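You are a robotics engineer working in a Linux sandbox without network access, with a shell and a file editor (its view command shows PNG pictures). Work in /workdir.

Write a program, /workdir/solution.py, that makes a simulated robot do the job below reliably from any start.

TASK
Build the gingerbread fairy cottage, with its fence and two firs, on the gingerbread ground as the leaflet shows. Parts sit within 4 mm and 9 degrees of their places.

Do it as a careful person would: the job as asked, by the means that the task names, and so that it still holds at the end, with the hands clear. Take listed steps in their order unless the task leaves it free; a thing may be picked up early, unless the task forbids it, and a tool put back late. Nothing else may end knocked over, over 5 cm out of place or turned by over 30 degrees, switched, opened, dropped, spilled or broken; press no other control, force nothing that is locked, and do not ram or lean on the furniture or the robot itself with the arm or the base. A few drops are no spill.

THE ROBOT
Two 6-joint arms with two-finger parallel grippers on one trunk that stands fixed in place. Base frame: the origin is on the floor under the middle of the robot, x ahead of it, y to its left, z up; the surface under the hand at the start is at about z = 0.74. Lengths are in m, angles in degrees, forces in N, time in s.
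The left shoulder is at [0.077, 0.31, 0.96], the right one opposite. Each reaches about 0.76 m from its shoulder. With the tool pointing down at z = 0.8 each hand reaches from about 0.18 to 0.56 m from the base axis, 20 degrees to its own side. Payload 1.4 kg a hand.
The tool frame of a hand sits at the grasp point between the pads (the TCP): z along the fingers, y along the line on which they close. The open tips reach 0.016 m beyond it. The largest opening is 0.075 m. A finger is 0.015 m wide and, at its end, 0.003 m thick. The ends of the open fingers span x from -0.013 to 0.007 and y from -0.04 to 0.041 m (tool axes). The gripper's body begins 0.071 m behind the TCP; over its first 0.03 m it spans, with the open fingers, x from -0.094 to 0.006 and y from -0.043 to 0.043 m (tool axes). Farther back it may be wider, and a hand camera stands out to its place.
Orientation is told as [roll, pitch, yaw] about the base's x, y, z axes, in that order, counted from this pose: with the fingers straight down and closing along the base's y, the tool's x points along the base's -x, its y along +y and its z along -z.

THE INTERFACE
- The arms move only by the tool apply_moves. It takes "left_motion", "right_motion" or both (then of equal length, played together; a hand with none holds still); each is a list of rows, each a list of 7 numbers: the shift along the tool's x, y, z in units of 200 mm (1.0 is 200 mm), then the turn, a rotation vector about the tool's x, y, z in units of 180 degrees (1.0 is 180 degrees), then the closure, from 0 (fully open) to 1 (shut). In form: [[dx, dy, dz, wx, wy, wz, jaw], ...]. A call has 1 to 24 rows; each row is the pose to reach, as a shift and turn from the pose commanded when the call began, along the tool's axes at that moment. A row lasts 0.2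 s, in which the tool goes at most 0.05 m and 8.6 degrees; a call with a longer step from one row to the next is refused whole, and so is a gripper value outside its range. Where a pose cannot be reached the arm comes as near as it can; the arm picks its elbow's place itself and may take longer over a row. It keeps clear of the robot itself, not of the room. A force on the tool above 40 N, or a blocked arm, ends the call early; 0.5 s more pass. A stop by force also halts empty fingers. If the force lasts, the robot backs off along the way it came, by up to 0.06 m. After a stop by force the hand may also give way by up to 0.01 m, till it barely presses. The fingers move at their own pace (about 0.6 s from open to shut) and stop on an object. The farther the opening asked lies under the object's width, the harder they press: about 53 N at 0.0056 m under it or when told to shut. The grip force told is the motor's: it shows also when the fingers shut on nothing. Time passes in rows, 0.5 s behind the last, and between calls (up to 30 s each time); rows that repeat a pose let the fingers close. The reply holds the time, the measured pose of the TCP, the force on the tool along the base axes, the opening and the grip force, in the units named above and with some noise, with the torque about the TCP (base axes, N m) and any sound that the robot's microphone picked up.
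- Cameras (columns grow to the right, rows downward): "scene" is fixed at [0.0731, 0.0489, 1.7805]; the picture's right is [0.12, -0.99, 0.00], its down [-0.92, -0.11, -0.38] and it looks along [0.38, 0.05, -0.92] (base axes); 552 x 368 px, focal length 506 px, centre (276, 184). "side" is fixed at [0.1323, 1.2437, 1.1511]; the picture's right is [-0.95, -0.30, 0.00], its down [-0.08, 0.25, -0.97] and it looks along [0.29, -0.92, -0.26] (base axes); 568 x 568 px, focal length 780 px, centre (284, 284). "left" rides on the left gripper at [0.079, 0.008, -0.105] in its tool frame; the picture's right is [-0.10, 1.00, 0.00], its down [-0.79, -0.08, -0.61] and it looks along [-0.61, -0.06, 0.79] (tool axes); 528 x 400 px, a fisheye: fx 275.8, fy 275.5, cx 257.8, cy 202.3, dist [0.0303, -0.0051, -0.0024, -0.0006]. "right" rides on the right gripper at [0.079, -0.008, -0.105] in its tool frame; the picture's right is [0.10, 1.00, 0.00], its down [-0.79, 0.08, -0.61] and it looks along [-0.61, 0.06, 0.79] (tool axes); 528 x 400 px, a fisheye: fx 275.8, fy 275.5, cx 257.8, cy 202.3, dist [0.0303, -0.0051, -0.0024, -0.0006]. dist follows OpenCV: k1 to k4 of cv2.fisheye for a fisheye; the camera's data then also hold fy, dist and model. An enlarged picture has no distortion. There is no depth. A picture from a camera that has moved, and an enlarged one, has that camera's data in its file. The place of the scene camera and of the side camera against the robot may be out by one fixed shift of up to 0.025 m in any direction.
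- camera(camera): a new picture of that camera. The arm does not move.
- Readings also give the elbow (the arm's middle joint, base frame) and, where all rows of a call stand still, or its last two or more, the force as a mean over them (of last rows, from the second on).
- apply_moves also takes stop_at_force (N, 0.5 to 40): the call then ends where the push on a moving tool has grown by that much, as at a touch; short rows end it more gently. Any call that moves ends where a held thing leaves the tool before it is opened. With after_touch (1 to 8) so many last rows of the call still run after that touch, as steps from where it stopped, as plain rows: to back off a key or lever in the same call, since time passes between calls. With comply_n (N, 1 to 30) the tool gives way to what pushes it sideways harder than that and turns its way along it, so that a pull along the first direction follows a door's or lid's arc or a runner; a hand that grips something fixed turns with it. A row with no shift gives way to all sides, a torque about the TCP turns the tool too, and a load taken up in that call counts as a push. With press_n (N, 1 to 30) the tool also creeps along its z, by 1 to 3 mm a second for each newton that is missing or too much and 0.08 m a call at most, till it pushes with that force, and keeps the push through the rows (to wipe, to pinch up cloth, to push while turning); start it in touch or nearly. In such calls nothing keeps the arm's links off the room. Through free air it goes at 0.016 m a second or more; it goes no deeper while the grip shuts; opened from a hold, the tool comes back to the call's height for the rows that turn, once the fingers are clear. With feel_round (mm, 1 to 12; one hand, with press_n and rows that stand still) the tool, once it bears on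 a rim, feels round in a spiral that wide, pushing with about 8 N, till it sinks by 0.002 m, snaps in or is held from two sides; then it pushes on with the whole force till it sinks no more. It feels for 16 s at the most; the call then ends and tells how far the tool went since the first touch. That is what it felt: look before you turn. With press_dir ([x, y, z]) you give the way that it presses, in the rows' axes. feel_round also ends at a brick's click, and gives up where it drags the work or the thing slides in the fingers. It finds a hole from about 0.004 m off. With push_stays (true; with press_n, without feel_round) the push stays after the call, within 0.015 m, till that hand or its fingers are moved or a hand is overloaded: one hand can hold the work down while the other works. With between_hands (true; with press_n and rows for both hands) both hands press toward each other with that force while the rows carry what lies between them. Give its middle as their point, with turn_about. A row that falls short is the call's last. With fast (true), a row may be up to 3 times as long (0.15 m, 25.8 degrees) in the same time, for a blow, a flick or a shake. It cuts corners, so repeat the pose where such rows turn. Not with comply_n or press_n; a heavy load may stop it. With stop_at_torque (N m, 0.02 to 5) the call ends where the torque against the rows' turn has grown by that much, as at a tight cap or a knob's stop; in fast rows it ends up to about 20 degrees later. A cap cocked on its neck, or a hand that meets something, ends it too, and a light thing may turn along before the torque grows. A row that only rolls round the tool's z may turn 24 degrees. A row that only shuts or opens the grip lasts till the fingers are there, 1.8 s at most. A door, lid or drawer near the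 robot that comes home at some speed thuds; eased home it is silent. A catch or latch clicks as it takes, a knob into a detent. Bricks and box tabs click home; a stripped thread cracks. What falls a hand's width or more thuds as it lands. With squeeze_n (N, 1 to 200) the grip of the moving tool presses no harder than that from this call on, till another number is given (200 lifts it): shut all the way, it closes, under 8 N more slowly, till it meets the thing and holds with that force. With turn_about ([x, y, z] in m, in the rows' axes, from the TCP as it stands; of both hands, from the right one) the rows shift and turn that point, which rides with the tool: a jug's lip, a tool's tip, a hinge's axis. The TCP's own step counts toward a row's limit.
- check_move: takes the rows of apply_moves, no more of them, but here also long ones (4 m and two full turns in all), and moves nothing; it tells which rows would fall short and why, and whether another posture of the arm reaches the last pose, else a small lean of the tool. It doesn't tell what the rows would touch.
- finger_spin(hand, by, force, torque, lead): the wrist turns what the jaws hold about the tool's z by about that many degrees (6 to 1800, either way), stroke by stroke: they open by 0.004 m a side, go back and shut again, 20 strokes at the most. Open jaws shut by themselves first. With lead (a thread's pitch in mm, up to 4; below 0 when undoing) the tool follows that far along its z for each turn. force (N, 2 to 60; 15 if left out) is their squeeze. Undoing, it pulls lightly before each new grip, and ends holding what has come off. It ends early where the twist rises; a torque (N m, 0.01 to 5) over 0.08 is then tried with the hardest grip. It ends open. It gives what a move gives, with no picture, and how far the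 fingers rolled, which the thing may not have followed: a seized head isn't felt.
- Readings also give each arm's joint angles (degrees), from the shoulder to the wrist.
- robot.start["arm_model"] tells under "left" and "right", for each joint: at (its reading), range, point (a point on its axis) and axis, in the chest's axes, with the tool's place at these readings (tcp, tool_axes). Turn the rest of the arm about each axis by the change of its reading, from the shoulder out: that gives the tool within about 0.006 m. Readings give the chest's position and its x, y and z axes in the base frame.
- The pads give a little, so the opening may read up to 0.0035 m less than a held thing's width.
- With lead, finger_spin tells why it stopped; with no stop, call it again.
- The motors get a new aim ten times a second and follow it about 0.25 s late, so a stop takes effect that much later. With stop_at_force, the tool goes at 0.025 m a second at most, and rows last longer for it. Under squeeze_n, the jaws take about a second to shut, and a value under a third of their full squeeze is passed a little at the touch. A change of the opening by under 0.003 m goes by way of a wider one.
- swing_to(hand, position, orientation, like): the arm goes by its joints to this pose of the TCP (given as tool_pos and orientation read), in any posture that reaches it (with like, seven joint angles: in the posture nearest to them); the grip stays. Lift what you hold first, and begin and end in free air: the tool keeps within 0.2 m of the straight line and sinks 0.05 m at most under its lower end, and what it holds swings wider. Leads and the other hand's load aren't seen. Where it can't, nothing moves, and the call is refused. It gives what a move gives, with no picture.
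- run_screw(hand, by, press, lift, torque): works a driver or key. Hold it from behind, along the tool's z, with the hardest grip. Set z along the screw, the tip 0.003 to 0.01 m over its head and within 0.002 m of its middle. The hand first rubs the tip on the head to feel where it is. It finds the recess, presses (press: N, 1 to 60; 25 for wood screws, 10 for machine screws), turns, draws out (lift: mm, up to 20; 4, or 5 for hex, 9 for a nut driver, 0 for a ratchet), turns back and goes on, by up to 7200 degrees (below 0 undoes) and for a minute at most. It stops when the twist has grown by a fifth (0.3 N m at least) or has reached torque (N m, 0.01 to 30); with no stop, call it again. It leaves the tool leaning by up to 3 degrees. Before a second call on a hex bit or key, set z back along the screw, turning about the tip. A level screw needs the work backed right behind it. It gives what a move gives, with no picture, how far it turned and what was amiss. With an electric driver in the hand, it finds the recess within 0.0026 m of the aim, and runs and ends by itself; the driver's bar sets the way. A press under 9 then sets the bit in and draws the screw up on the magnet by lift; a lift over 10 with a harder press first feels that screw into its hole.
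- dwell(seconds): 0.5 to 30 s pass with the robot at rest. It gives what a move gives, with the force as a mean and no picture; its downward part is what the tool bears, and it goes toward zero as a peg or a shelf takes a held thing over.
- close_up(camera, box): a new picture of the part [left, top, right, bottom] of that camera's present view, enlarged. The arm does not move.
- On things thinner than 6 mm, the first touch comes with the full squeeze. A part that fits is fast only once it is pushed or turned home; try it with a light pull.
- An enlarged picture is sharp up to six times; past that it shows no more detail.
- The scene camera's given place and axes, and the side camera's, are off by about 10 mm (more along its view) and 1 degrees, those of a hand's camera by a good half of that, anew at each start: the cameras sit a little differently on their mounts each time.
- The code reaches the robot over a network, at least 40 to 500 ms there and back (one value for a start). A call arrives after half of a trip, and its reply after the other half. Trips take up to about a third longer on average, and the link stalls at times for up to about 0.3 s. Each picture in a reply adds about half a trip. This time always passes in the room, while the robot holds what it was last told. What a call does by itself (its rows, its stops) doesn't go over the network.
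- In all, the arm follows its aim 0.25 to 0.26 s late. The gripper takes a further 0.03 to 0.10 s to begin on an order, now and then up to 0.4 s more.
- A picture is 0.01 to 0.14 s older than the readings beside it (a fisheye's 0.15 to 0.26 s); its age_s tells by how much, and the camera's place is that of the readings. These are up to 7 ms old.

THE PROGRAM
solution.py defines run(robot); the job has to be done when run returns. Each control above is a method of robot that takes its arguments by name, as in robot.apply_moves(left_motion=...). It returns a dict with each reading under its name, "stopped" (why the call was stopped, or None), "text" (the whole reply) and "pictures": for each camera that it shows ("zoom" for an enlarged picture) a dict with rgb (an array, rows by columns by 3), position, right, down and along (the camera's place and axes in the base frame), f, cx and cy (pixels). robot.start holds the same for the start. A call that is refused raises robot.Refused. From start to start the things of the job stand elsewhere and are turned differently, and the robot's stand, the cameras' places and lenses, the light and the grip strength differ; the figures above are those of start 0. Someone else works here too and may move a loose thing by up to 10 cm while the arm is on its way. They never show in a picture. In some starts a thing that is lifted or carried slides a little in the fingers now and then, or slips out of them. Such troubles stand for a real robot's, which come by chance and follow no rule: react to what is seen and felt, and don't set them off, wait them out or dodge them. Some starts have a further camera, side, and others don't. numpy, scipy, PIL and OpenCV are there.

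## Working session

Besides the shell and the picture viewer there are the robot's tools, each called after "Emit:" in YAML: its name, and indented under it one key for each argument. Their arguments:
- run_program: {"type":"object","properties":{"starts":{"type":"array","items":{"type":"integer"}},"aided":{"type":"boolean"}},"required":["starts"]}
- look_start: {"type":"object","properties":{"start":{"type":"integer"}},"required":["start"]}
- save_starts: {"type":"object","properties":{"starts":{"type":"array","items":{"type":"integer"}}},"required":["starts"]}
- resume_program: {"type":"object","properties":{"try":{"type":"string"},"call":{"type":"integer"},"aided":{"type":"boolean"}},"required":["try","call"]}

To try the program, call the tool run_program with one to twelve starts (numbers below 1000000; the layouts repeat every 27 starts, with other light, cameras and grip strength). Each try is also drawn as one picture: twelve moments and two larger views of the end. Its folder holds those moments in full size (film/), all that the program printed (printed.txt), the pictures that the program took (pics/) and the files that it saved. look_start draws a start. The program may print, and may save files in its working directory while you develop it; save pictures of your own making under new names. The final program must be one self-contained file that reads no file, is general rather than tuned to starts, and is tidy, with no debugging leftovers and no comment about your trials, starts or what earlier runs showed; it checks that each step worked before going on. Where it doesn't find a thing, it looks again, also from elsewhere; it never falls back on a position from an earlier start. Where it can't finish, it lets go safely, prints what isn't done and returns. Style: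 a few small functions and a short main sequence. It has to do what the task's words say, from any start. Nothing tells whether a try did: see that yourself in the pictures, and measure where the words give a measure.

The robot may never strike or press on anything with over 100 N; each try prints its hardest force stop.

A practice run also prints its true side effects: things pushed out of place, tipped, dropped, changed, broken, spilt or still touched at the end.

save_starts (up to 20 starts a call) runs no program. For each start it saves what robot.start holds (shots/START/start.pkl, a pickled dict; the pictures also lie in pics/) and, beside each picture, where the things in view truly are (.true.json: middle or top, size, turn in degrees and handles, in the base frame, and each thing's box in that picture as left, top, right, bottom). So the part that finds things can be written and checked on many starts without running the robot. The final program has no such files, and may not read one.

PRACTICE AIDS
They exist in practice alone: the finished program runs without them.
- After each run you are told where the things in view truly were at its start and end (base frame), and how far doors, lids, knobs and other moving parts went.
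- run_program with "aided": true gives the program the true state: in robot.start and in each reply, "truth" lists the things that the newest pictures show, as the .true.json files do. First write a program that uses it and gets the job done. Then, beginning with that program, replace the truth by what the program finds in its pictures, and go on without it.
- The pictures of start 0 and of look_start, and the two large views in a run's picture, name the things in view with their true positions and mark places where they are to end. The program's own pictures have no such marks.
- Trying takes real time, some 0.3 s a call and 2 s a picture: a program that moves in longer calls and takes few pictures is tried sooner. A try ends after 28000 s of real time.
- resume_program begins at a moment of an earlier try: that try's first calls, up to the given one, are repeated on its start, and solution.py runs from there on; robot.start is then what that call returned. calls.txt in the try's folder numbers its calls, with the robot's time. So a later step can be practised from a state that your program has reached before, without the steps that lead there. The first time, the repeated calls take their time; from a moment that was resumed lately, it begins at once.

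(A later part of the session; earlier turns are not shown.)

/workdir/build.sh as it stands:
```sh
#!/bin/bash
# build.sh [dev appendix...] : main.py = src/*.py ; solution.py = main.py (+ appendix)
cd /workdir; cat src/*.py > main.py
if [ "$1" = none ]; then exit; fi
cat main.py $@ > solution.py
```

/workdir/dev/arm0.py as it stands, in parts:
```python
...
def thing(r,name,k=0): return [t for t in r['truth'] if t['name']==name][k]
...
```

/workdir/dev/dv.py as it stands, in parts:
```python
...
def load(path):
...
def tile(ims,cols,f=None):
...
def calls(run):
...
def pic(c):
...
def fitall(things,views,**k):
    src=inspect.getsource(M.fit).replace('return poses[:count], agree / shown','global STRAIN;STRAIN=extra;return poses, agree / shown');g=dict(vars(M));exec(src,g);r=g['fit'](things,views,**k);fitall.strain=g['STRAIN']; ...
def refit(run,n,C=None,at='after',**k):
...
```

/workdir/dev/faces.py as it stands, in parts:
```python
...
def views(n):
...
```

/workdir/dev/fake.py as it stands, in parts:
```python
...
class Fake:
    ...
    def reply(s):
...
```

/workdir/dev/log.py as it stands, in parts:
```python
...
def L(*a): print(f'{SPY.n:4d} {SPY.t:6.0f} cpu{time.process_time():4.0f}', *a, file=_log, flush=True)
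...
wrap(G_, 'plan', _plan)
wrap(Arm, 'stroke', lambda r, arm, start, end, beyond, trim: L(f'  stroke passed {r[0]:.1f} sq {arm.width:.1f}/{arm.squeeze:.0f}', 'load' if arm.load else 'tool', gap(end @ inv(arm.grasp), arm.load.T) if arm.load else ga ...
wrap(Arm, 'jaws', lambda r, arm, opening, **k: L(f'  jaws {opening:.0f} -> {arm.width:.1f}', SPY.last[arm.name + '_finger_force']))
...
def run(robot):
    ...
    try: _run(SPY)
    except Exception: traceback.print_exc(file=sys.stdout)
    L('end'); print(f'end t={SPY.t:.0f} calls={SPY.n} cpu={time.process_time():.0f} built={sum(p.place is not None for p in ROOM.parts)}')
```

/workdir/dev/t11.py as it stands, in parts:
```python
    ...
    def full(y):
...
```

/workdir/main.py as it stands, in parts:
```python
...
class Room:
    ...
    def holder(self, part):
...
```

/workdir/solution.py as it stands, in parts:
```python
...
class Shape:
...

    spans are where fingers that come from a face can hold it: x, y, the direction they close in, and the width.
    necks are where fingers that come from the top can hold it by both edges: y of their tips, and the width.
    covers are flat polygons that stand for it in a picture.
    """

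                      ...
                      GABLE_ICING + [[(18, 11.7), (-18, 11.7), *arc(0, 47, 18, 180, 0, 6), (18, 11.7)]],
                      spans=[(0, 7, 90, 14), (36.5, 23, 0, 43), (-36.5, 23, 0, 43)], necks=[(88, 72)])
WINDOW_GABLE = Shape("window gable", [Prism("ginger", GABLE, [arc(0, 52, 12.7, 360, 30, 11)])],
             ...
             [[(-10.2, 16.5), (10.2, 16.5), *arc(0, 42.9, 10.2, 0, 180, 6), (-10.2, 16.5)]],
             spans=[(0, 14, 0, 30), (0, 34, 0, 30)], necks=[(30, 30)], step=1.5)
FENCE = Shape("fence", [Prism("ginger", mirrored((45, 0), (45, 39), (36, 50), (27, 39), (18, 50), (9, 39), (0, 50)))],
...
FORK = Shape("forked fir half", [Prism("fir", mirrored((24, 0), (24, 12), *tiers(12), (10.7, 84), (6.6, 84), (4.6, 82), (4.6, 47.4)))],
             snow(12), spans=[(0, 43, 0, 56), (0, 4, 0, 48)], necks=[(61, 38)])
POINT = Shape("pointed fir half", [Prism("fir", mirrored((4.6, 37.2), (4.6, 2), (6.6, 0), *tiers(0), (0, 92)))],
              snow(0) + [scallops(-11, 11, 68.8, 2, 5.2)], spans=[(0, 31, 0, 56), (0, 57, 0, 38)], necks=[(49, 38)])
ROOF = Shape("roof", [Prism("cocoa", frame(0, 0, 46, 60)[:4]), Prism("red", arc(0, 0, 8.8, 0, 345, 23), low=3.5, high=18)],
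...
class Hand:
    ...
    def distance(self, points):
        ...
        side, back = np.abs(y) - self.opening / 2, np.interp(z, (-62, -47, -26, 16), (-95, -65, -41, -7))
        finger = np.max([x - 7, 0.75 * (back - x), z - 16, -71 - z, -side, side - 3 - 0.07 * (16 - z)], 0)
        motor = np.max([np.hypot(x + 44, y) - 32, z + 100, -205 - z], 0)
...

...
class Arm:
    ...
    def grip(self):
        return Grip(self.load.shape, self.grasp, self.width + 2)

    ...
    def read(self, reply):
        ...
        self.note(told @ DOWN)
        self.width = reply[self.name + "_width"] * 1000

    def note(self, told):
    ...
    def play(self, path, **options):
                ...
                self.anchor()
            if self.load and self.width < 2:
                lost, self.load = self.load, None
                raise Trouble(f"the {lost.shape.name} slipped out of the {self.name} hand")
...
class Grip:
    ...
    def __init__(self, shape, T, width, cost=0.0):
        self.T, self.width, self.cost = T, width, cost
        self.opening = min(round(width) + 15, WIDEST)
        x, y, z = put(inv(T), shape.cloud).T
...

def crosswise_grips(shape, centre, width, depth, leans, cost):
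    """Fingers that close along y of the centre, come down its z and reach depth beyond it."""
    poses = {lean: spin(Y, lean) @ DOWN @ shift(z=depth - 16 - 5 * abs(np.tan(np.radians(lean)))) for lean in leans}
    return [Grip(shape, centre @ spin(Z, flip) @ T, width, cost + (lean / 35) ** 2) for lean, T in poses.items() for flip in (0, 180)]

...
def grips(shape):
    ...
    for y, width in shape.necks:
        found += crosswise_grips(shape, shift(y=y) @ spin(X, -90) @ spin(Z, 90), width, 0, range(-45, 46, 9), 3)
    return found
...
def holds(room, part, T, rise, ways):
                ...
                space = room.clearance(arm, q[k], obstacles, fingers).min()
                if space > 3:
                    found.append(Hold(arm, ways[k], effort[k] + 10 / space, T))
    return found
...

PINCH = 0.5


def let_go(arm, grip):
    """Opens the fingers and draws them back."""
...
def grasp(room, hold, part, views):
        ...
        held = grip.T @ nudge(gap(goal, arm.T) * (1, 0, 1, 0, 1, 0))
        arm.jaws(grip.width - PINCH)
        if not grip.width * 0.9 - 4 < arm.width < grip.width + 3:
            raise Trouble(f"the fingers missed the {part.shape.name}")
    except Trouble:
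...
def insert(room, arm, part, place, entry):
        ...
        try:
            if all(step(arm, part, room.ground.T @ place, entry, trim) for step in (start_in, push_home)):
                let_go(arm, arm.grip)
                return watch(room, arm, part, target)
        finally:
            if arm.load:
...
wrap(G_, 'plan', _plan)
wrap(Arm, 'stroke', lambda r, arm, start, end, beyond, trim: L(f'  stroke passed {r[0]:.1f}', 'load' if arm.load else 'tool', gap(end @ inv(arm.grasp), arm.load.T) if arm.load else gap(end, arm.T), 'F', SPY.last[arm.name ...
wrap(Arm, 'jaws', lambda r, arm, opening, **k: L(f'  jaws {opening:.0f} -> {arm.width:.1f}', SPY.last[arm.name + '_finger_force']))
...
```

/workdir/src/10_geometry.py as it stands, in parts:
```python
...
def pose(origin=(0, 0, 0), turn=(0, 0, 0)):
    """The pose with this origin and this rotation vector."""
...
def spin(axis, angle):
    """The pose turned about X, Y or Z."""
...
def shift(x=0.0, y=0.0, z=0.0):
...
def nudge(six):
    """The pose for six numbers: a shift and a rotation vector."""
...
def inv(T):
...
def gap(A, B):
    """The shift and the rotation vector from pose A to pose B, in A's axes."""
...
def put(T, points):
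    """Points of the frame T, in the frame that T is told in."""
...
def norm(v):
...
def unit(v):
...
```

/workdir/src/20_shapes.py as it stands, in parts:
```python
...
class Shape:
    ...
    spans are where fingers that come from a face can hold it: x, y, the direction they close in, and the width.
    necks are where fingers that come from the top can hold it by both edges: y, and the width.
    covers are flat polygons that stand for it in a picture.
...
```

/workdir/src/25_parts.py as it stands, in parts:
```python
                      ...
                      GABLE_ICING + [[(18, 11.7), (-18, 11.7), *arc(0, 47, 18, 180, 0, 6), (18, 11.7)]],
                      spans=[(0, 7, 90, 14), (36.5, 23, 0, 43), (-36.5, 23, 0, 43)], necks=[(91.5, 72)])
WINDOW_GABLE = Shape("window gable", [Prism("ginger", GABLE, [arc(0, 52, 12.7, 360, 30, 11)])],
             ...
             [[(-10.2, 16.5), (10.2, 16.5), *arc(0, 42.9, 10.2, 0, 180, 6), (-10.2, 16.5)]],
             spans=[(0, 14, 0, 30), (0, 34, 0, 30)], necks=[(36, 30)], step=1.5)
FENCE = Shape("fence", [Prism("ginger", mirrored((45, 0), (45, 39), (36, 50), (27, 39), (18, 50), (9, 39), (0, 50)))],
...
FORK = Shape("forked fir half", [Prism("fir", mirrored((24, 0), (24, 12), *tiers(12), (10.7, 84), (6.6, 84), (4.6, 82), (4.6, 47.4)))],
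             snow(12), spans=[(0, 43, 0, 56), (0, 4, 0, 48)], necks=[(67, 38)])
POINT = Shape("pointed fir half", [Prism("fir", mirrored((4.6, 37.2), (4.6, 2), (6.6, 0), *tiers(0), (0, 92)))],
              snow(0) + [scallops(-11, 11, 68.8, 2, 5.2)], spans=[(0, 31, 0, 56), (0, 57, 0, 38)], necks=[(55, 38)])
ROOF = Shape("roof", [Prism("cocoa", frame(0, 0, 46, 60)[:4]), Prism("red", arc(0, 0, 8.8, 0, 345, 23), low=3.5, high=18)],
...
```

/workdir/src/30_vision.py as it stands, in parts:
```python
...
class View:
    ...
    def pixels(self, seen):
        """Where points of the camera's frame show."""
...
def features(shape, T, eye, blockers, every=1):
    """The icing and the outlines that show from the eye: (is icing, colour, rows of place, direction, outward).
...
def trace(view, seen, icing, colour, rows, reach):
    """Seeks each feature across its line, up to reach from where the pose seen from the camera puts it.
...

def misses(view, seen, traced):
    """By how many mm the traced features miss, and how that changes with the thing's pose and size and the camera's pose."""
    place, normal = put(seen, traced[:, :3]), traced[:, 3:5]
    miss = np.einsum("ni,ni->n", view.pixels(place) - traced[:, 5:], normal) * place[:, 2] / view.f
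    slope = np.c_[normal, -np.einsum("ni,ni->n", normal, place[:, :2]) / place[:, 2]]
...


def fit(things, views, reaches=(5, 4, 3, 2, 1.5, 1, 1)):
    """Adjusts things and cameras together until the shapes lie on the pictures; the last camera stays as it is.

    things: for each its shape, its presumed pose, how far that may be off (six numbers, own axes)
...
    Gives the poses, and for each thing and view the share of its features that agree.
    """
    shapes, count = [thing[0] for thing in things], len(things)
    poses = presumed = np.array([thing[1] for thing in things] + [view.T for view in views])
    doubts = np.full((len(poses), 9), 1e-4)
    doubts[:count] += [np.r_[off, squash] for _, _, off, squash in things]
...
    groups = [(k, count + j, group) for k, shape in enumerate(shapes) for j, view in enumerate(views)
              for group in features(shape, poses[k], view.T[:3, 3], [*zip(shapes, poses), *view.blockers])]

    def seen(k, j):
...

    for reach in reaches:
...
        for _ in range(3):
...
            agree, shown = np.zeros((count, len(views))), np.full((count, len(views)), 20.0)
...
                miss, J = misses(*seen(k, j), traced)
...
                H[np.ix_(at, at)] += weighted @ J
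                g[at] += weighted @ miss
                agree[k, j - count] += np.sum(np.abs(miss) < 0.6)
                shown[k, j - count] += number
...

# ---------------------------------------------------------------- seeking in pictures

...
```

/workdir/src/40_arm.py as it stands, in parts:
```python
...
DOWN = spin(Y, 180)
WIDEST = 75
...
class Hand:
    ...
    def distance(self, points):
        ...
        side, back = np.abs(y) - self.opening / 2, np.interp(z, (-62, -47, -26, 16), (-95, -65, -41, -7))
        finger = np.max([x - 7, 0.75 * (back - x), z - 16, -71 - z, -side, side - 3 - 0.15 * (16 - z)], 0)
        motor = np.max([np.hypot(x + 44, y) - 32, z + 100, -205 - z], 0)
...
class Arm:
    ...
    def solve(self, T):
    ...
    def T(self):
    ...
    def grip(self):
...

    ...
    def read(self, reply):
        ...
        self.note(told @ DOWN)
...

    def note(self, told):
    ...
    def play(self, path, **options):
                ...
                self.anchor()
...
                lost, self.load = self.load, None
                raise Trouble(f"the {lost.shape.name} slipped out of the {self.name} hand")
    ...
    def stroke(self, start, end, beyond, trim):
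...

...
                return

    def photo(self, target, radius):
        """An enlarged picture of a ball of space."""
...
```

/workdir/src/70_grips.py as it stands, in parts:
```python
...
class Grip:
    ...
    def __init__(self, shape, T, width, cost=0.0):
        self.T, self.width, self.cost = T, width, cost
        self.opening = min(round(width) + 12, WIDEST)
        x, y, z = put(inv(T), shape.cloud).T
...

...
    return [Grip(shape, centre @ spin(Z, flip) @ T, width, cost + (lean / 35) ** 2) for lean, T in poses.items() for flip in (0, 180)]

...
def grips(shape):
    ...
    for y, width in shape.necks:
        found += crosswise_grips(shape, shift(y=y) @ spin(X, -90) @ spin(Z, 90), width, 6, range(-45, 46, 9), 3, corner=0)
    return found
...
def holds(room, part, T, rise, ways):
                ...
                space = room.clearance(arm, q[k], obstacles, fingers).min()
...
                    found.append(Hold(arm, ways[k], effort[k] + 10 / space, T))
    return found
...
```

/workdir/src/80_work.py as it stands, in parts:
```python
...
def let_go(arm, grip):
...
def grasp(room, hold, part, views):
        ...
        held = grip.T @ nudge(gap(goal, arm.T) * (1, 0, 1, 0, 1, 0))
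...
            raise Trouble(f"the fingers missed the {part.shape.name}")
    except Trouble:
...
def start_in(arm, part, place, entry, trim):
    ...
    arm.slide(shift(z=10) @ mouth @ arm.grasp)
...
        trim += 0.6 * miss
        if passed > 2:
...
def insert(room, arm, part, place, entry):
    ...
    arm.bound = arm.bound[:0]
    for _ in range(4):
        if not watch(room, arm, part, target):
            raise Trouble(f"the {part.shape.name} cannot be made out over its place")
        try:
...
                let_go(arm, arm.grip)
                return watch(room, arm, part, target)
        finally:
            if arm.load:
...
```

```bash
cd /workdir; cat > dev/ed.py <<'E'
def sub(f,a,b):
    s=open(f).read();assert s.count(a)==1,(f,a,s.count(a));open(f,'w').write(s.replace(a,b))
def between(f,a,b,new):
    s=open(f).read();i=s.index(a);j=s.index(b,i+1) if b else len(s);open(f,'w').write(s[:i]+new+s[j:])
E
grep -n "FIRM" src/*.py | cut -c1-140; python3 - <<'E'
exec(open('dev/ed.py').read())
f='src/30_vision.py'
between(f,"def misses(","# ---------------------------------------------------------------- seeking",'''def misses(view, seen, traced):
    """By how many mm the traced features miss, and how that changes with the thing's pose and size and the camera's pose."""
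    place, normal = put(seen, traced[:, :3]), traced[:, 3:5]
    miss = np.einsum("ni,ni->n", view.pixels(place) - traced[:, 5:], normal) * place[:, 2] / view.f
    slope = np.c_[normal, -np.einsum("ni,ni->n", normal, place[:, :2]) / place[:, 2]]
    own, point = slope @ unit(seen[:3, :3].T).T, traced[:, :3] * norm(seen[:3, :3].T)
    return miss, np.c_[own, np.radians(np.cross(point, own)), own * point, -slope, -np.radians(np.cross(place, slope))]


def fit(things, views, reaches=(5, 4, 3, 2, 1.5, 1, 1)):
    """Adjusts things and cameras together until the shapes lie on the pictures; the last camera stays as it is.

    things: for each its shape, its presumed pose, how far that may be off (six numbers, own axes)
    and by what share it may be squashed along each axis. Each picture's blur may shift all outlines a little.
    Gives the poses, and for each thing and view the share of its features that agree.
    """
    shapes, count = [thing[0] for thing in things], len(things)
    poses = presumed = np.array([thing[1] for thing in things] + [view.T for view in views])
    doubts = np.full((len(poses), 9), 1e-4)
    doubts[:count] += [np.r_[off, squash] for _, _, off, squash in things]
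    extra = usual = -0.5 * doubts[:, 6:]  # the strain of a thing, the blur of a picture
    doubts[count:-1, :6], doubts[count:, 6] = (1.5, 1.5, 1.5, 0.3, 0.3, 0.3), 0.2
    groups = [(k, count + j, group) for k, shape in enumerate(shapes) for j, view in enumerate(views)
              for group in features(shape, poses[k], view.T[:3, 3], [*zip(shapes, poses), *view.blockers])]

    def seen(k, j):
        return views[j - count], inv(poses[j]) @ poses[k] * np.exp([*extra[k], 0])

    for reach in reaches:
        traces = [(k, j, not group[0], *trace(*seen(k, j), *group, reach)) for k, j, group in groups]
        for _ in range(3):
            H, g = np.diag(doubts.ravel() ** -2), (np.c_[gap(presumed, poses), extra - usual] / doubts ** 2).ravel()
            agree, shown = np.zeros((count, len(views))), np.full((count, len(views)), 20.0)
            for k, j, outline, traced, number in traces:
                miss, J = misses(*seen(k, j), traced)
                miss, J = miss + outline * extra[j, 0], np.c_[J, np.full(len(J), outline)]
                at, weighted = np.r_[9 * k:9 * k + 9, 9 * j:9 * j + 7], J.T * (2 / (1 + (miss / (0.35 * reach)) ** 2) ** 2)
                H[np.ix_(at, at)] += weighted @ J
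                g[at] += weighted @ miss
                agree[k, j - count] += np.sum(np.abs(miss) < 0.6)
                shown[k, j - count] += number
            change = -np.linalg.solve(H, g).reshape(-1, 9)
            poses, extra = poses @ nudge(change[:, :6]), extra + change[:, 6:]
    return poses[:count], agree / shown


''')
sub('dev/dv.py',"STRAIN=strain;","STRAIN=extra;")
f='src/40_arm.py'
sub(f,"-side, side - 3 - 0.07 * (16 - z)]","-side, side - 3 - 0.15 * (16 - z)]")
sub(f,"""        self.width = reply[self.name + "_width"] * 1000
""","""        self.width, self.squeeze = reply[self.name + "_width"] * 1000, reply[self.name + "_finger_force"]
""")
sub(f,"""            if self.load and self.width < 2:
""","""            if self.load and (self.width < 2 or "left the tool" in str(halted)):
""")
sub(f,'''    def photo(self''','''    def clasp(self, width):
        """Shuts the fingers gently, for gingerbread dents. Plates are too thin for a force limit and get a set opening."""
        if width > 10:
            return self.jaws(0, squeeze_n=8)
        for opening in 4.8, 4.1, 3.4:
            self.jaws(opening + 3.4, squeeze_n=200)
            self.jaws(opening)
            if self.squeeze > 3:
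                return

    def photo(self''')
sub(f,"return Grip(self.load.shape, self.grasp, self.width + 2)","return Grip(self.load.shape, self.grasp, max(self.width + 1, 7))")
f='src/70_grips.py'
sub(f,"min(round(width) + 15, WIDEST)","min(round(width) + 12, WIDEST)")
sub(f,'''def crosswise_grips(shape, centre, width, depth, leans, cost):
    """Fingers that close along y of the centre, come down its z and reach depth beyond it."""
    poses = {lean: spin(Y, lean) @ DOWN @ shift(z=depth - 16 - 5 * abs(np.tan(np.radians(lean)))) for lean in leans}
''','''def crosswise_grips(shape, centre, width, depth, leans, cost, corner=5):
    """Fingers that close along y of the centre, come down its z and reach depth beyond it with their lower corner."""
    poses = {lean: spin(Y, lean) @ DOWN @ shift(z=depth - 16 - corner * abs(np.tan(np.radians(lean)))) for lean in leans}
''')
sub(f,"width, 0, range(-45, 46, 9), 3)","width, 6, range(-45, 46, 9), 3, corner=0)")
sub(f,"if space > 3:\n                    found","if space > 2:\n                    found")
f='src/25_parts.py'
s=open(f).read().replace("necks=[(88, 72)]","necks=[(91.5, 72)]").replace("necks=[(30, 30)]","necks=[(36, 30)]").replace("necks=[(61, 38)]","necks=[(67, 38)]").replace("necks=[(49, 38)]","necks=[(55, 38)]");open(f,'w').write(s)
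sub('src/20_shapes.py',"can hold it by both edges: y of their tips, and the width.","can hold it by both edges: y, and the width.")
f='src/80_work.py'
sub(f,"PINCH = 0.5\n\n\n","")
sub(f,'''        arm.jaws(grip.width - PINCH)
        if not grip.width * 0.9 - 4 < arm.width < grip.width + 3:
''','''        arm.clasp(grip.width)
        part.squash = np.maximum(part.squash, np.eye(3)[np.abs(held[:3, 1]).argmax()] * max(1.2 / grip.width, 0.04))
        if arm.squeeze < 2 or not grip.width * 0.9 - 4 < arm.width < grip.width + 3:
''')
sub(f,'''    for _ in range(4):
        passed, miss = arm.stroke(shift(z=9) @ mouth @ arm.grasp, mouth @ arm.grasp, 5, trim)
''','''    for aside in 0, 0, 1, -1:
        aim = mouth @ shift(z=aside) @ arm.grasp
        passed, miss = arm.stroke(shift(z=9) @ aim, aim, 5, trim)
''')
sub(f,'''            if all(step(arm, part, room.ground.T @ place, entry, trim) for step in (start_in, push_home)):
                let_go(arm, arm.grip)
                return watch(room, arm, part, target)
''','''            down = all(step(arm, part, room.ground.T @ place, entry, trim) for step in (start_in, push_home))
            if down and watch(room, arm, part, target) and seated(room, part, place):
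                let_go(arm, arm.grip)
                return watch(room, arm, part, target)
''')
sub('dev/log.py',"""L(f'  stroke passed {r[0]:.1f}',""","""L(f'  stroke passed {r[0]:.1f} sq {arm.width:.1f}/{arm.squeeze:.0f}',""")
E
./build.sh none; cd dev; python3 t24.py | cut -c1-175 | sed -n '1p;6,14p'; cat mock.py
```

```text
src/30_vision.py:6:FIRM = np.zeros(3)  # the squash of a thing that no hand has gripped
src/50_room.py:10:        self.shape, self.T, self.place, self.squash = shape, None, None, FIRM
src/60_look.py:73:        (T,), agreement = fit([(GROUND, T, (30, 30, 30, 6, 6, 6), FIRM)], [view], reaches=(8, 6, 4, 3, 2, 1.5, 1, 1))
src/65_find.py:27:    (T,), agreement = fit([(shape, poses[0], [4] * 6, FIRM)], views, reaches=(4, 3, 2, 1.5, 1))
68 door [0.82 0.53 0.76 0.84] t=5.5 vs old [-0.8 -0.8 -3.   0.2  3.5 -0.3] single [-0.1 -0.2 -0.3 -0.2 -0.1  0.1] [0.84] 0.4s
70 door [0.65 0.85 0.78 0.88] t=5.5 vs old [ 1.4  1.   2.1 -1.   0.  -0.1] single [-1.6 -1.3 -1.1  0.3  0.1 -0.4] [0.66] 0.4s
77 door [0.71 0.83 0.73 0.86] t=5.8 vs old [-0.7 -0.6 -0.   0.5 -0.  -0.1] single [-1.3 -1.  -0.8  0.1  0.1 -0.1] [0.71] 0.4s
93 wind [0.7  0.78 0.76 0.82] t=4.9 vs old [-0.2 -0.5 -1.3  1.1  1.   0.5] single [-0.2 -0.1  0.3 -0.1 -0.3 -0.1] [0.68] 0.4s
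101 wind [0.69 0.73 0.64 0.82] t=4.9 vs old [-0.6 -0.5 -0.9  0.8  1.   0.4] single [-1.3  0.3 -0.7 -0.1 -0.5 -0.1] [0.7] 0.4s
108 wind [0.75 0.65 0.66 0.81] t=5.3 vs old [-0.6 -0.3 -0.9  0.9  0.6  0.2] single [ 2.4 -0.4  0.9 -0.2 -0.  -0.1] [0.74] 0.4s
122 wall [0.61 0.55 0.74 0.74] t=5.0 vs old [-0.  -0.   1.4 -0.  -0.2  0. ] single [-0.1 -0.2 -2.2  0.9  0.1  0. ] [0.65] 0.4s
134 wall [0.61 0.48 0.6  0.75] t=5.2 vs old [-0.2  0.3 -1.6  2.5  0.7 -0.2] single [-0.3  0.3 -1.9  1.5  0.3  0.5] [0.62] 0.4s
148 wall [0.72 0.52 0.75 0.82] t=5.4 vs old [-0.3 -0.1  0.8  0.  -0.   0. ] single [-0.3 -0.1 -0.9  0.   0.4  0.1] [0.75] 0.4s
160 wall [0.52 0.52 0.76 0.75] t=6.0 vs old [-0.1  0.3  0.6 -0.2 -0.   0.3] single [-0.2 -0.1 -1.7  1.1  0.6  0.2] [0.5] 0.4s
"runs main.py's logic on a kinematic world with true poses instead of vision"
from fake import *
import traceback
class World(Fake):
    def __init__(s,n,things=None):
        super().__init__(n);s.things=[[a,b] for a,b in (things or truths(n))];s.held={};s.bumps={};s.pics=0;s.slip=None
    def apply_moves(s,**kw):
        h='left' if 'left_motion' in kw else 'right';T0=s.T[h];w0=s.w[h];rows=np.array(kw[h+'_motion']);jaw=rows[-1,6]
        super().apply_moves(**kw);T=T0@nudge(rows[:,:6]*(200,200,200,180,180,180))
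        assert ease(joints(1 if h=='left' else -1,T)).min()>-1.5,'limit'
        if jaw<1 and h in s.held:
            th=s.held.pop(h)[0]
            if not s.held: th[1]=shift(z=4)@th[1]
        elif h not in s.held and w0>.001:
            for th in s.things:
                if th[0] is GROUND: continue
                x,y,z=put(inv(s.T[h])@th[1],np.r_[th[0].cloud,np.concatenate(th[0].edges)[:,0]]).T;m=(abs(x)<8)&(z<17)&(z>-15)&(abs(y)<w0*500+1)
                if m.sum()>1: s.held[h]=(th,inv(s.T[h])@th[1],np.ptp(y[m])-1.5)
        if h in s.held:
            th,rel,w=s.held[h];th[1]=s.T[h]@rel;s.w[h]=w/1e3
            if s.slip and s.slip(s,th): del s.held[h];s.w[h]=0
        for th in s.things:
            if th[0] is GROUND or h in s.held and th is s.held[h][0]: continue
            d=keeps_off(hand(round(s.w[h]*1e3)),T,lifted(put(th[1],th[0].cloud),0)).min()
            if d<-1.5: s.bumps[h[0]+'>'+th[0].name]=min(round(d,1),s.bumps.get(h[0]+'>'+th[0].name,0))
        return s.reply()
    def close_up(s,camera,box):
        r=super().close_up(camera,box);r['pictures']['zoom']['rgb']=np.zeros((8,8,3),np.uint8);s.pics+=1;return r
def play(n,things=None,verbose=False,slip=None):
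    W=World(n,things);W.slip=slip;notes=[]
    def learn(room):
        room.ground.T=[t[1] for t in W.things if t[0] is GROUND][0];room.leaflet=behind(room.ground.T);room.ground.th=[t for t in W.things if t[0] is GROUND][0]
    def survey(room):
        free=list(W.things)
        for p in room.parts:
            k=[k for k,t in enumerate(free) if t[0] is p.shape][0];p.th=free.pop(k);room.found(p,p.th[1]);p.th[1]=p.T
        room.floor=LAWN+10
    def measure(room,parts,views,enough=0):
        for p in parts:
            if norm(gap(p.T,p.th[1])[:3])>40: return False
        for p in parts: room.found(p,p.th[1])
        return True
    def search(room,wanted,patches):
        for p in wanted: room.found(p,p.th[1])
    M.learn_arms,M.survey,M.measure,M.search=learn,survey,measure,search
    if not hasattr(M,'plan0'): M.plan0=M.plan
    def plan(room,part,*a,**k):
        h=M.plan0(room,part,*a,**k);x=h;t=part.shape.name[:4]+':'
        while isinstance(x,Hold): t+=f'{x.arm.name[0].upper()}{x.grip.width:.0f}';x=x.then
        notes.append(t+(f'({h.cost:.0f})' if h else 'none'));return h
    M.plan=plan;M.print=lambda *a:notes.append('['+' '.join(map(str,a))+']')
    t=time.time()
    try: M.run(W)
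    except Exception: traceback.print_exc()
    print(n,f'robot {W.t:.0f}s calls {W.calls} pics {W.pics} cpu {time.time()-t:.0f}s',W.bumps,' '.join(x for k,x in enumerate(notes) if x not in notes[max(0,k-2):k]))
if __name__=='__main__':
    for n in sys.argv[1:]: play(int(n))
```

```bash
cd /workdir/dev; cat fake.py | cut -c1-220; python3 - <<'E'
exec(open('ed.py').read())
sub('mock.py',"if jaw<1 and h in s.held:","if h in s.held and 75*(1-jaw)>s.held[h][2]+1:")
sub('mock.py',"elif h not in s.held and w0>.001:","elif h not in s.held and 75*(1-jaw)<min(5,w0*1e3-.5):")
sub('mock.py',"        return s.reply()\n","        r=s.reply();r[h+'_finger_force']=6*(h in s.held);return r\n")
sub('mock.py',"m=(abs(x)<8)&(z<17)&(z>-15)&(abs(y)<w0*500+1)","m=(abs(x)<8)&(z<17)&(z>-15)&(abs(y)<w0*500+3)")
E
```

```text
"kinematic stand-in for the robot: checks rows, gives blank pictures"
from dv import *
class Refused(Exception): pass
class Fake:
    Refused=Refused
    def __init__(s,n):
        s.start=pickle.load(open(f'/workdir/shots/{n}/start.pkl','rb'));s.t=0;s.T={};s.w={'left':.075,'right':.075};s.mount={};s.calls=0
        for h in s.w:
            T=pose(np.array(s.start[h+'_tool_pos'])*1e3);T[:3,:3]=Rotation.from_euler('xyz',s.start[h+'_orientation'],degrees=True).as_matrix();s.T[h]=T@DOWN
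            s.mount[h]=inv(s.T[h])@camera_pose(s.start['pictures'][h])
    def reply(s):
        r={'t':s.t,'stopped':None};s.calls+=1
        for h in s.w:
            r[h+'_tool_pos']=s.T[h][:3,3]/1e3;r[h+'_orientation']=Rotation.from_matrix((s.T[h]@inv(DOWN))[:3,:3]).as_euler('xyz',degrees=True);r[h+'_width']=s.w[h];r[h+'_contact_force']=[0,0,0]
        return r
    def swing_to(s,hand,position,orientation): return s.reply()
    def apply_moves(s,**kw):
        for h in s.w:
            if h+'_motion' in kw:
                rows=np.array(kw[h+'_motion']);assert 1<=len(rows)<=24
                T=s.T[h]@nudge(np.r_[np.zeros((1,6)),rows[:,:6]]*(200,200,200,180,180,180));g=gap(T[:-1],T[1:])
                assert norm(g[:,:3]).max()<50 and norm(g[:,3:]).max()<8.6,g
                s.T[h]=T[-1];s.w[h]=.075*(1-rows[-1,6]);s.t+=.2*len(rows)+.8
        return s.reply()
    def close_up(s,camera,box):
        C=s.T[camera]@s.mount[camera];s.t+=2.5
        return {'pictures':{'zoom':dict(rgb=np.zeros((528,528,3),np.uint8),f=600,cx=264,cy=264,position=C[:3,3]/1e3,right=C[:3,0],down=C[:3,1],along=C[:3,2])}}
```

```bash
cd /workdir/dev; sed -i "s/r\[h+'_contact_force'\]=\[0,0,0\]/r[h+'_contact_force']=[0,0,0];r[h+'_finger_force']=0/" fake.py; export OMP_NUM_THREADS=1; (timeout 550 python3 mock.py 0 6 8 9 11 > /tmp/m1.txt 2>&1 &) ; timeout 550 python3 mock.py 7 1 4 10 > /tmp/m2.txt 2>&1; sleep 5; cut -c1-700 /tmp/m1.txt /tmp/m2.txt
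```

```text
7 robot 702s calls 326 pics 130 cpu 14s {} door:L72(4) [the doorway gable does not go in; trying again] door:L75(0) door:L75(1) door:L75(3) door:L75(1) door:L75(3) [Not finished: the doorway gable could not be put in]
1 robot 707s calls 326 pics 130 cpu 13s {} door:L72(4) [the doorway gable does not go in; trying again] door:L75(1) door:L75(2) door:L75(1) door:L75(2) door:L75(0) door:L75(2) [Not finished: the doorway gable could not be put in]
4 robot 713s calls 328 pics 130 cpu 16s {} door:L72(5) [the doorway gable does not go in; trying again] door:L75(1) door:L75(0) door:L75(3) door:L75(2) [Not finished: the doorway gable could not be put in]
10 robot 696s calls 326 pics 130 cpu 15s {} door:L72(4) [the doorway gable does not go in; trying again] door:L75(1) door:L75(2) door:L75(0) door:L75(2) door:L75(3) door:L75(1) door:L75(3) [Not finished: the doorway gable could not be put in]
```

```bash
cd /workdir/dev; pkill -f mock.py; python3 - <<'E'
exec(open('ed.py').read())
sub('mock.py',"    M.plan=plan;","    if not hasattr(M,'seated0'): M.seated0=M.seated\n    M.seated=lambda room,part,place:M.seated0(room,part,shift(z=-4*bool(room.holder(part)))@place)\n    M.plan=plan;")
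E
export OMP_NUM_THREADS=1; timeout 550 python3 mock.py 0 6 8 9 11 > /tmp/m1.txt 2>&1 & timeout 550 python3 mock.py 7 1 4 10 > /tmp/m2.txt 2>&1; wait; cut -c1-700 /tmp/m1.txt /tmp/m2.txt
```

```text
0 robot 600s calls 394 pics 70 cpu 72s {} door:L7(1) wind:L7(2) wall:L7(4) wall:L7(3) fenc:R7(1) door:R7L30R7(18) roof:L18R7(7) [the fingers missed the roof; trying again] roof:L18R7(8) roof:L18R7(9) roof:L18R7(10) roof:L18R7(9) [Not finished: the roof could not be put in]
6 robot 591s calls 392 pics 70 cpu 74s {'l>window gable': np.float64(-1.7)} door:L7(1) wind:L72(4) wall:L7(6) wall:L7(3) fenc:R7(1) door:L7R30L7(20) roof:L18R7(7) [the fingers missed the roof; trying again] roof:L18R7(8) roof:L18R7(9) roof:L18R7(8) roof:L18R7(9) [Not finished: the roof could not be put in]
8 robot 566s calls 358 pics 68 cpu 43s {} door:L7(1) wind:L7(1) wall:L7(3) wall:L7(4) fenc:R7(1) door:R7L30R7(18) roof:L18(1) [the fingers missed the roof; trying again] roof:L18(2) [the roof cannot be made out; trying again] [the left camera finds no place to look from; trying again] [Not finished: the roof could not be put in]
9 robot 793s calls 448 pics 104 cpu 61s {'r>roof': np.float64(-1.7)} door:L7(1) wind:L72(4) wall:L7(3) wall:L7(4) fenc:R7(1) door:R7(4) roof:L18(4) roof:L18(2) ridg:R13(3) fork:R38(4) poin:R38(5) poin:R38(8)
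11 robot 350s calls 206 pics 48 cpu 26s {} door:L7(1) wind:L7(1) wall:L7(4) wall:L7(3) fenc:R7(1) door:none [no hand can bring the door to its place; trying again] [Not finished: the door could not be put in]
7 robot 578s calls 352 pics 69 cpu 45s {'l>roof': np.float64(-1.9)} door:L72(4) wind:L72(5) wall:L7(4) wall:L7(3) fenc:R7(1) door:L7R30L7(19) roof:L18(1) [the fingers missed the roof; trying again] roof:L18(2) [the roof cannot be made out; trying again] [the left camera finds no place to look from; trying again] [Not finished: the roof could not be put in]
1 robot 158s calls 84 pics 24 cpu 13s {} door:L72(4) wind:L72(5) wall:none [no hand can bring the wall to its place; trying again] [Not finished: the wall could not be put in]
4 robot 101s calls 56 pics 16 cpu 58s {} door:L72(5) wind:none [no hand can bring the window gable to its place; trying again] [Not finished: the window gable could not be put in]
10 robot 153s calls 84 pics 24 cpu 14s {} door:L72(4) wind:L72(5) wall:none [no hand can bring the wall to its place; trying again] [Not finished: the wall could not be put in]
```

```bash
cd /workdir; cat >> dev/log.py <<'E'
class Enough(Exception): pass
MAXT = [4]; _print = print
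def print(*a, **k):
    _print(*a, **k)
    if 'trying again' in str(a[0]):
        L('RETRY', *a); MAXT[0] -= 1
        if not MAXT[0]: raise Enough
E
sed -i 's/    except Exception: traceback.print_exc(file=sys.stdout)/    except Enough: pass\n    except Exception: traceback.print_exc(file=sys.stdout)/' dev/log.py
./build.sh dev/rec.py dev/log.py; python3 -c "import solution"; rm -f log.txt meas.pkl
```

```text
(no output)
```

Emit:
run_program:
  starts: [9,0,7]
  aided: true

```text
start 9: the program ran to its end; ended at 150 s after 54 calls; force stops 0; side effects: none; picture: runs/015_start9/film.png
truly, at the start (base frame, m): gingerbread ground middle [0.359, -0.022, 0.751], turned 11.0 degrees; doorway gable middle [0.487, 0.331, 0.811], turned -87.0 degrees; window gable middle [0.536, 0.333, 0.811], turned -87.0 degrees; cottage door middle [0.34, -0.245, 0.775], turned -98.0 degrees; cottage fence middle [0.327, -0.342, 0.771], turned -98.0 degrees; cottage wall middle [0.382, 0.326, 0.776], turned -87.0 degrees; forked fir half middle [0.389, -0.262, 0.788], turned -98.0 degrees; pointed fir half middle [0.438, -0.269, 0.792], turned -98.0 degrees; cottage wall middle [0.432, 0.328, 0.776], turned -87.0 degrees; forked fir half middle [0.375, -0.365, 0.788], turned -98.0 degrees; pointed fir half middle [0.424, -0.372, 0.792], turned -98.0 degrees; cottage roof middle [0.227, 0.378, 0.76], turned -111.0 degrees; cottage roof middle [0.232, 0.226, 0.76], turned 39.0 degrees; wafer ridge roll middle [0.529, -0.337, 0.746], turned -19.0 degrees; marble roof board middle [0.241, 0.284, 0.744], turned -89.0 degrees; marble wafer board middle [0.248, -0.28, 0.748], turned -90.0 degrees
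truly, at the end (base frame, m): gingerbread ground middle [0.359, -0.022, 0.751], turned 11.0 degrees; doorway gable middle [0.487, 0.331, 0.811], turned -87.0 degrees; window gable middle [0.536, 0.333, 0.811], turned -87.0 degrees; cottage door middle [0.34, -0.245, 0.775], turned -98.0 degrees; cottage fence middle [0.327, -0.342, 0.771], turned -98.0 degrees; cottage wall middle [0.382, 0.326, 0.776], turned -87.0 degrees; forked fir half middle [0.389, -0.262, 0.788], turned -98.0 degrees; pointed fir half middle [0.438, -0.269, 0.792], turned -98.0 degrees; cottage wall middle [0.432, 0.328, 0.776], turned -87.0 degrees; forked fir half middle [0.375, -0.365, 0.788], turned -98.0 degrees; pointed fir half middle [0.424, -0.372, 0.792], turned -98.0 degrees; cottage roof middle [0.227, 0.378, 0.76], turned -111.0 degrees; cottage roof middle [0.232, 0.226, 0.76], turned 39.0 degrees; wafer ridge roll middle [0.529, -0.337, 0.746], turned -19.0 degrees; moss brownie middle [0.288, -0.53, 0.758], turned -90.0 degrees; marble brownie board middle [0.348, -0.53, 0.744], turned -90.0 degrees
Not finished: the right camera finds no place to look from
end t=149 calls=54 cpu=49 built=0

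start 0: the program ran to its end; ended at 230 s after 85 calls; force stops 0; side effects: none; picture: runs/015_start0/film.png
truly, at the start (base frame, m): gingerbread ground middle [0.47, 0.077, 0.751], turned -9.0 degrees; doorway gable middle [0.563, 0.382, 0.811], turned -111.0 degrees; window gable middle [0.61, 0.365, 0.811], turned -111.0 degrees; cottage door middle [0.451, -0.148, 0.775], turned -95.0 degrees; cottage fence middle [0.442, -0.245, 0.771], turned -95.0 degrees; cottage wall middle [0.465, 0.419, 0.776], turned -111.0 degrees; forked fir half middle [0.5, -0.163, 0.788], turned -95.0 degrees; pointed fir half middle [0.55, -0.168, 0.792], turned -95.0 degrees; cottage wall middle [0.512, 0.402, 0.776], turned -111.0 degrees; forked fir half middle [0.49, -0.267, 0.788], turned -95.0 degrees; pointed fir half middle [0.54, -0.271, 0.792], turned -95.0 degrees; cottage roof middle [0.326, 0.446, 0.76], turned 2.0 degrees; cottage roof middle [0.331, 0.296, 0.76], turned 2.0 degrees; wafer ridge roll middle [0.301, -0.168, 0.752], turned 88.0 degrees; marble roof board middle [0.329, 0.371, 0.744], turned -88.0 degrees; moss brownie middle [0.388, -0.43, 0.758], turned -90.0 degrees
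truly, at the end (base frame, m): gingerbread ground middle [0.47, 0.077, 0.751], turned -9.0 degrees; doorway gable middle [0.563, 0.382, 0.811], turned -111.0 degrees; window gable middle [0.61, 0.365, 0.811], turned -111.0 degrees; cottage door middle [0.451, -0.148, 0.775], turned -95.0 degrees; cottage fence middle [0.442, -0.245, 0.771], turned -95.0 degrees; cottage wall middle [0.465, 0.419, 0.776], turned -111.0 degrees; forked fir half middle [0.5, -0.163, 0.788], turned -95.0 degrees; pointed fir half middle [0.55, -0.168, 0.792], turned -95.0 degrees; cottage wall middle [0.512, 0.402, 0.776], turned -111.0 degrees; forked fir half middle [0.49, -0.267, 0.788], turned -95.0 degrees; pointed fir half middle [0.54, -0.271, 0.792], turned -95.0 degrees; cottage roof middle [0.326, 0.446, 0.76], turned 2.0 degrees; cottage roof middle [0.331, 0.296, 0.76], turned 2.0 degrees; wafer ridge roll middle [0.301, -0.168, 0.752], turned 88.0 degrees; moss brownie middle [0.388, -0.43, 0.758], turned -90.0 degrees; marble roof board middle [0.329, 0.371, 0.744], turned -88.0 degrees
Not finished: the left camera finds no place to look from
end t=230 calls=85 cpu=72 built=0

start 7: the program ran to its end; ended at 65 s after 30 calls; force stops 0; side effects: none; picture: runs/015_start7/film.png
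truly, at the start (base frame, m): gingerbread ground middle [0.495, 0.099, 0.751], turned -95.0 degrees; doorway gable middle [0.568, 0.428, 0.811], turned -88.0 degrees; window gable middle [0.617, 0.429, 0.811], turned -88.0 degrees; cottage door middle [0.458, -0.128, 0.775], turned -90.0 degrees; cottage fence middle [0.458, -0.225, 0.771], turned -90.0 degrees; cottage wall middle [0.463, 0.424, 0.776], turned -88.0 degrees; forked fir half middle [0.508, -0.138, 0.788], turned -90.0 degrees; pointed fir half middle [0.558, -0.138, 0.792], turned -90.0 degrees; cottage wall middle [0.513, 0.426, 0.776], turned -88.0 degrees; forked fir half middle [0.508, -0.242, 0.788], turned -90.0 degrees; pointed fir half middle [0.558, -0.242, 0.792], turned -90.0 degrees; cottage roof middle [0.328, 0.52, 0.76], turned 133.0 degrees; cottage roof middle [0.344, 0.354, 0.76], turned 4.0 degrees; wafer ridge roll middle [0.648, -0.346, 0.746], turned 123.0 degrees; moss brownie middle [0.388, -0.43, 0.758], turned -90.0 degrees; marble brownie board middle [0.448, -0.43, 0.744], turned -90.0 degrees
truly, at the end (base frame, m): gingerbread ground middle [0.495, 0.099, 0.751], turned -95.0 degrees; doorway gable middle [0.568, 0.428, 0.811], turned -88.0 degrees; window gable middle [0.617, 0.429, 0.811], turned -88.0 degrees; cottage door middle [0.458, -0.128, 0.775], turned -90.0 degrees; cottage fence middle [0.458, -0.225, 0.771], turned -90.0 degrees; cottage wall middle [0.463, 0.424, 0.776], turned -88.0 degrees; forked fir half middle [0.508, -0.138, 0.788], turned -90.0 degrees; pointed fir half middle [0.558, -0.138, 0.792], turned -90.0 degrees; cottage wall middle [0.513, 0.426, 0.776], turned -88.0 degrees; forked fir half middle [0.508, -0.242, 0.788], turned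 -90.0 degrees; pointed fir half middle [0.558, -0.242, 0.792], turned -90.0 degrees; cottage roof middle [0.328, 0.52, 0.76], turned 133.0 degrees; cottage roof middle [0.344, 0.354, 0.76], turned 4.0 degrees; wafer ridge roll middle [0.648, -0.346, 0.746], turned 123.0 degrees; marble roof board middle [0.338, 0.428, 0.744], turned -86.0 degrees; moss brownie middle [0.388, -0.43, 0.758], turned -90.0 degrees
Not finished: the ground is not to be found
end t=65 calls=30 cpu=26 built=0
```

```bash
cd /workdir; for s in 9 0; do grep -v STATE runs/015_start$s/log.txt | cut -c1-110 | awk '{$2="";$3="";$4="";print}' | tail -n +2 | sed 's/  */ /g' | tr '\n' ';' | cut -c1-3800; echo; echo; done; cd dev; cat > t24.py <<'E'
from dv import *
C=calls('015_start7');ims=[cv2.resize(pic(c)['rgb'],(300,300)) for c in C if c[0]=='close_up'];tile(ims,6,'/workdir/v/a.png')
E
python3 t24.py
```

```text
34 pose doorway gable [34] [488.4 334.6 809.2] 1.75 0.72;36 pose doorway gable [34, 36] [487.5 336.5 809.7] 1.73 0.73;36 pose window gable [34, 36] [487.5 336.6 809.6] 1.66 0.62;36 identify doorway gable True left 12;36 pose window gable [34] [538.8 336.9 809.3] 1.55 0.60;38 pose window gable [34, 38] [536.9 337.1 811.4] 1.61 0.77;38 identify window gable True left 11;38 pose wall [34] [438.7 298.6 777.4] 1.05 0.54;40 pose wall [34, 40] [432.5 333.4 775.8] 1.32 0.77;40 identify wall True left 10;40 pose wall [34] [382.6 335.4 774.3] 0.82 0.75;42 pose wall [34, 42] [382.3 331.4 775.1] 1.40 0.78;42 pose fence [34, 42] [384.3 352.3 778.5] 0.92 0.38;42 identify wall True left 9;44 pose roof [44] [223.6 384.6 761.1] 2.52 0.81;46 pose roof [44, 46] [225.1 384.1 760.2] 2.37 0.80;46 identify roof True left 8;48 pose roof [48] [232.5 229.7 757.5] 2.66 0.76;50 pose roof [48, 50] [229.2 230.4 760.1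] 2.26 0.79;50 identify roof True left 7;52 pose ridge roll [52] [ 532.8 -336.6 745.8] 1.90 0.74;52 vantage TROUBLE the right camera finds no place to look from;52 survey TROUBLE the right camera finds no place to look from;54 end;


35 pose doorway gable [35] [566.7 378.4 809.7] 1.77 0.66;37 pose doorway gable [35, 37] [564.8 377.8 810.7] 1.70 0.70;37 pose window gable [35, 37] [611.9 360.2 811. ] 1.60 0.69;37 identify doorway gable True left 12;37 pose window gable [35] [614.3 360.7 809.5] 1.11 0.81;39 pose window gable [35, 39] [611.8 361.8 810.8] 1.40 0.82;39 identify window gable True left 11;39 pose wall [35] [467.9 415.4 774.8] 1.72 0.77;41 pose wall [35, 41] [513.5 400.9 775.6] 1.55 0.78;41 identify wall True left 10;41 pose wall [35] [467.4 415.7 776.2] 1.72 0.75;43 pose wall [35, 43] [466.8 416.4 774.8] 1.77 0.79;43 identify wall True left 9;45 pose roof [45] [325.5 443.8 759.9] 2.47 0.79;47 pose roof [45, 47] [326.4 443.2 759.6] 2.51 0.79;47 identify roof True left 8;47 pose roof [45] [332.6 294. 758.9] 1.90 0.76;49 pose roof [45, 49] [329.2 292.8 759.5] 1.99 0.79;49 identify roof True left 7;53 pose fence [53] [ 443.1 -250.1 770.3] 1.59 0.73;55 pose fence [53, 55] [ 442.7 -250.5 771.3] 1.74 0.76;55 identify fence True left 6;55 pose ridge roll [53] [ 325.8 -180.2 737.9] 0.89 0.37;57 pose ridge roll [53, 57] [ 299.8 -176.3 753.2] 1.29 0.71;57 identify ridge roll True left 5;57 pose forked fir half [53] [ 492.7 -270.5 785.9] 1.24 0.62;59 pose forked fir half [53, 59] [ 491.8 -269.5 783.4] 0.99 0.71;59 pose pointed fir half [53, 59] [ 491.8 -269.5 796.7] 1.00 0.65;59 identify forked fir half True left 4;59 pose pointed fir half [53] [ 543.5 -274.3 788.5] 1.20 0.64;61 pose forked fir half [53, 61] [ 540.7 -280.4 796.7] 0.91 0.42;61 pose pointed fir half [53, 61]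 [ 541. -277.1 792.2] 0.94 0.69;61 identify pointed fir half True left 3;61 pose pointed fir half [53] [ 506.3 -160.2 792.3] 0.98 0.38;63 identify pointed fir half False left 3;65 pose forked fir half [65] [ 501.1 -167.2 785.8] 1.30 0.59;67 pose forked fir half [65, 67] [ 500.4 -167. 785.4] 1.08 0.65;67 pose pointed fir half [65, 67] [ 551. -172.1 788.1] 1.02 0.61;67 identify forked fir half True left 2;67 pose pointed fir half [65] [ 551.5 -171.3 788.2] 0.97 0.56;69 pose pointed fir half [65, 69] [ 551.8 -171.5 787. ] 0.98 0.62;69 identify pointed fir half True left 1;75 pose door [75] [ 478. -430.4 775.9] 1.45 0.27;83 pose door [83] [ 495.5 -483.5 741.5] 1.03 0.46;83 vantage TROUBLE the left camera finds no place to look from;83 survey TROUBLE the left camera finds no place to look from;85 end;
```

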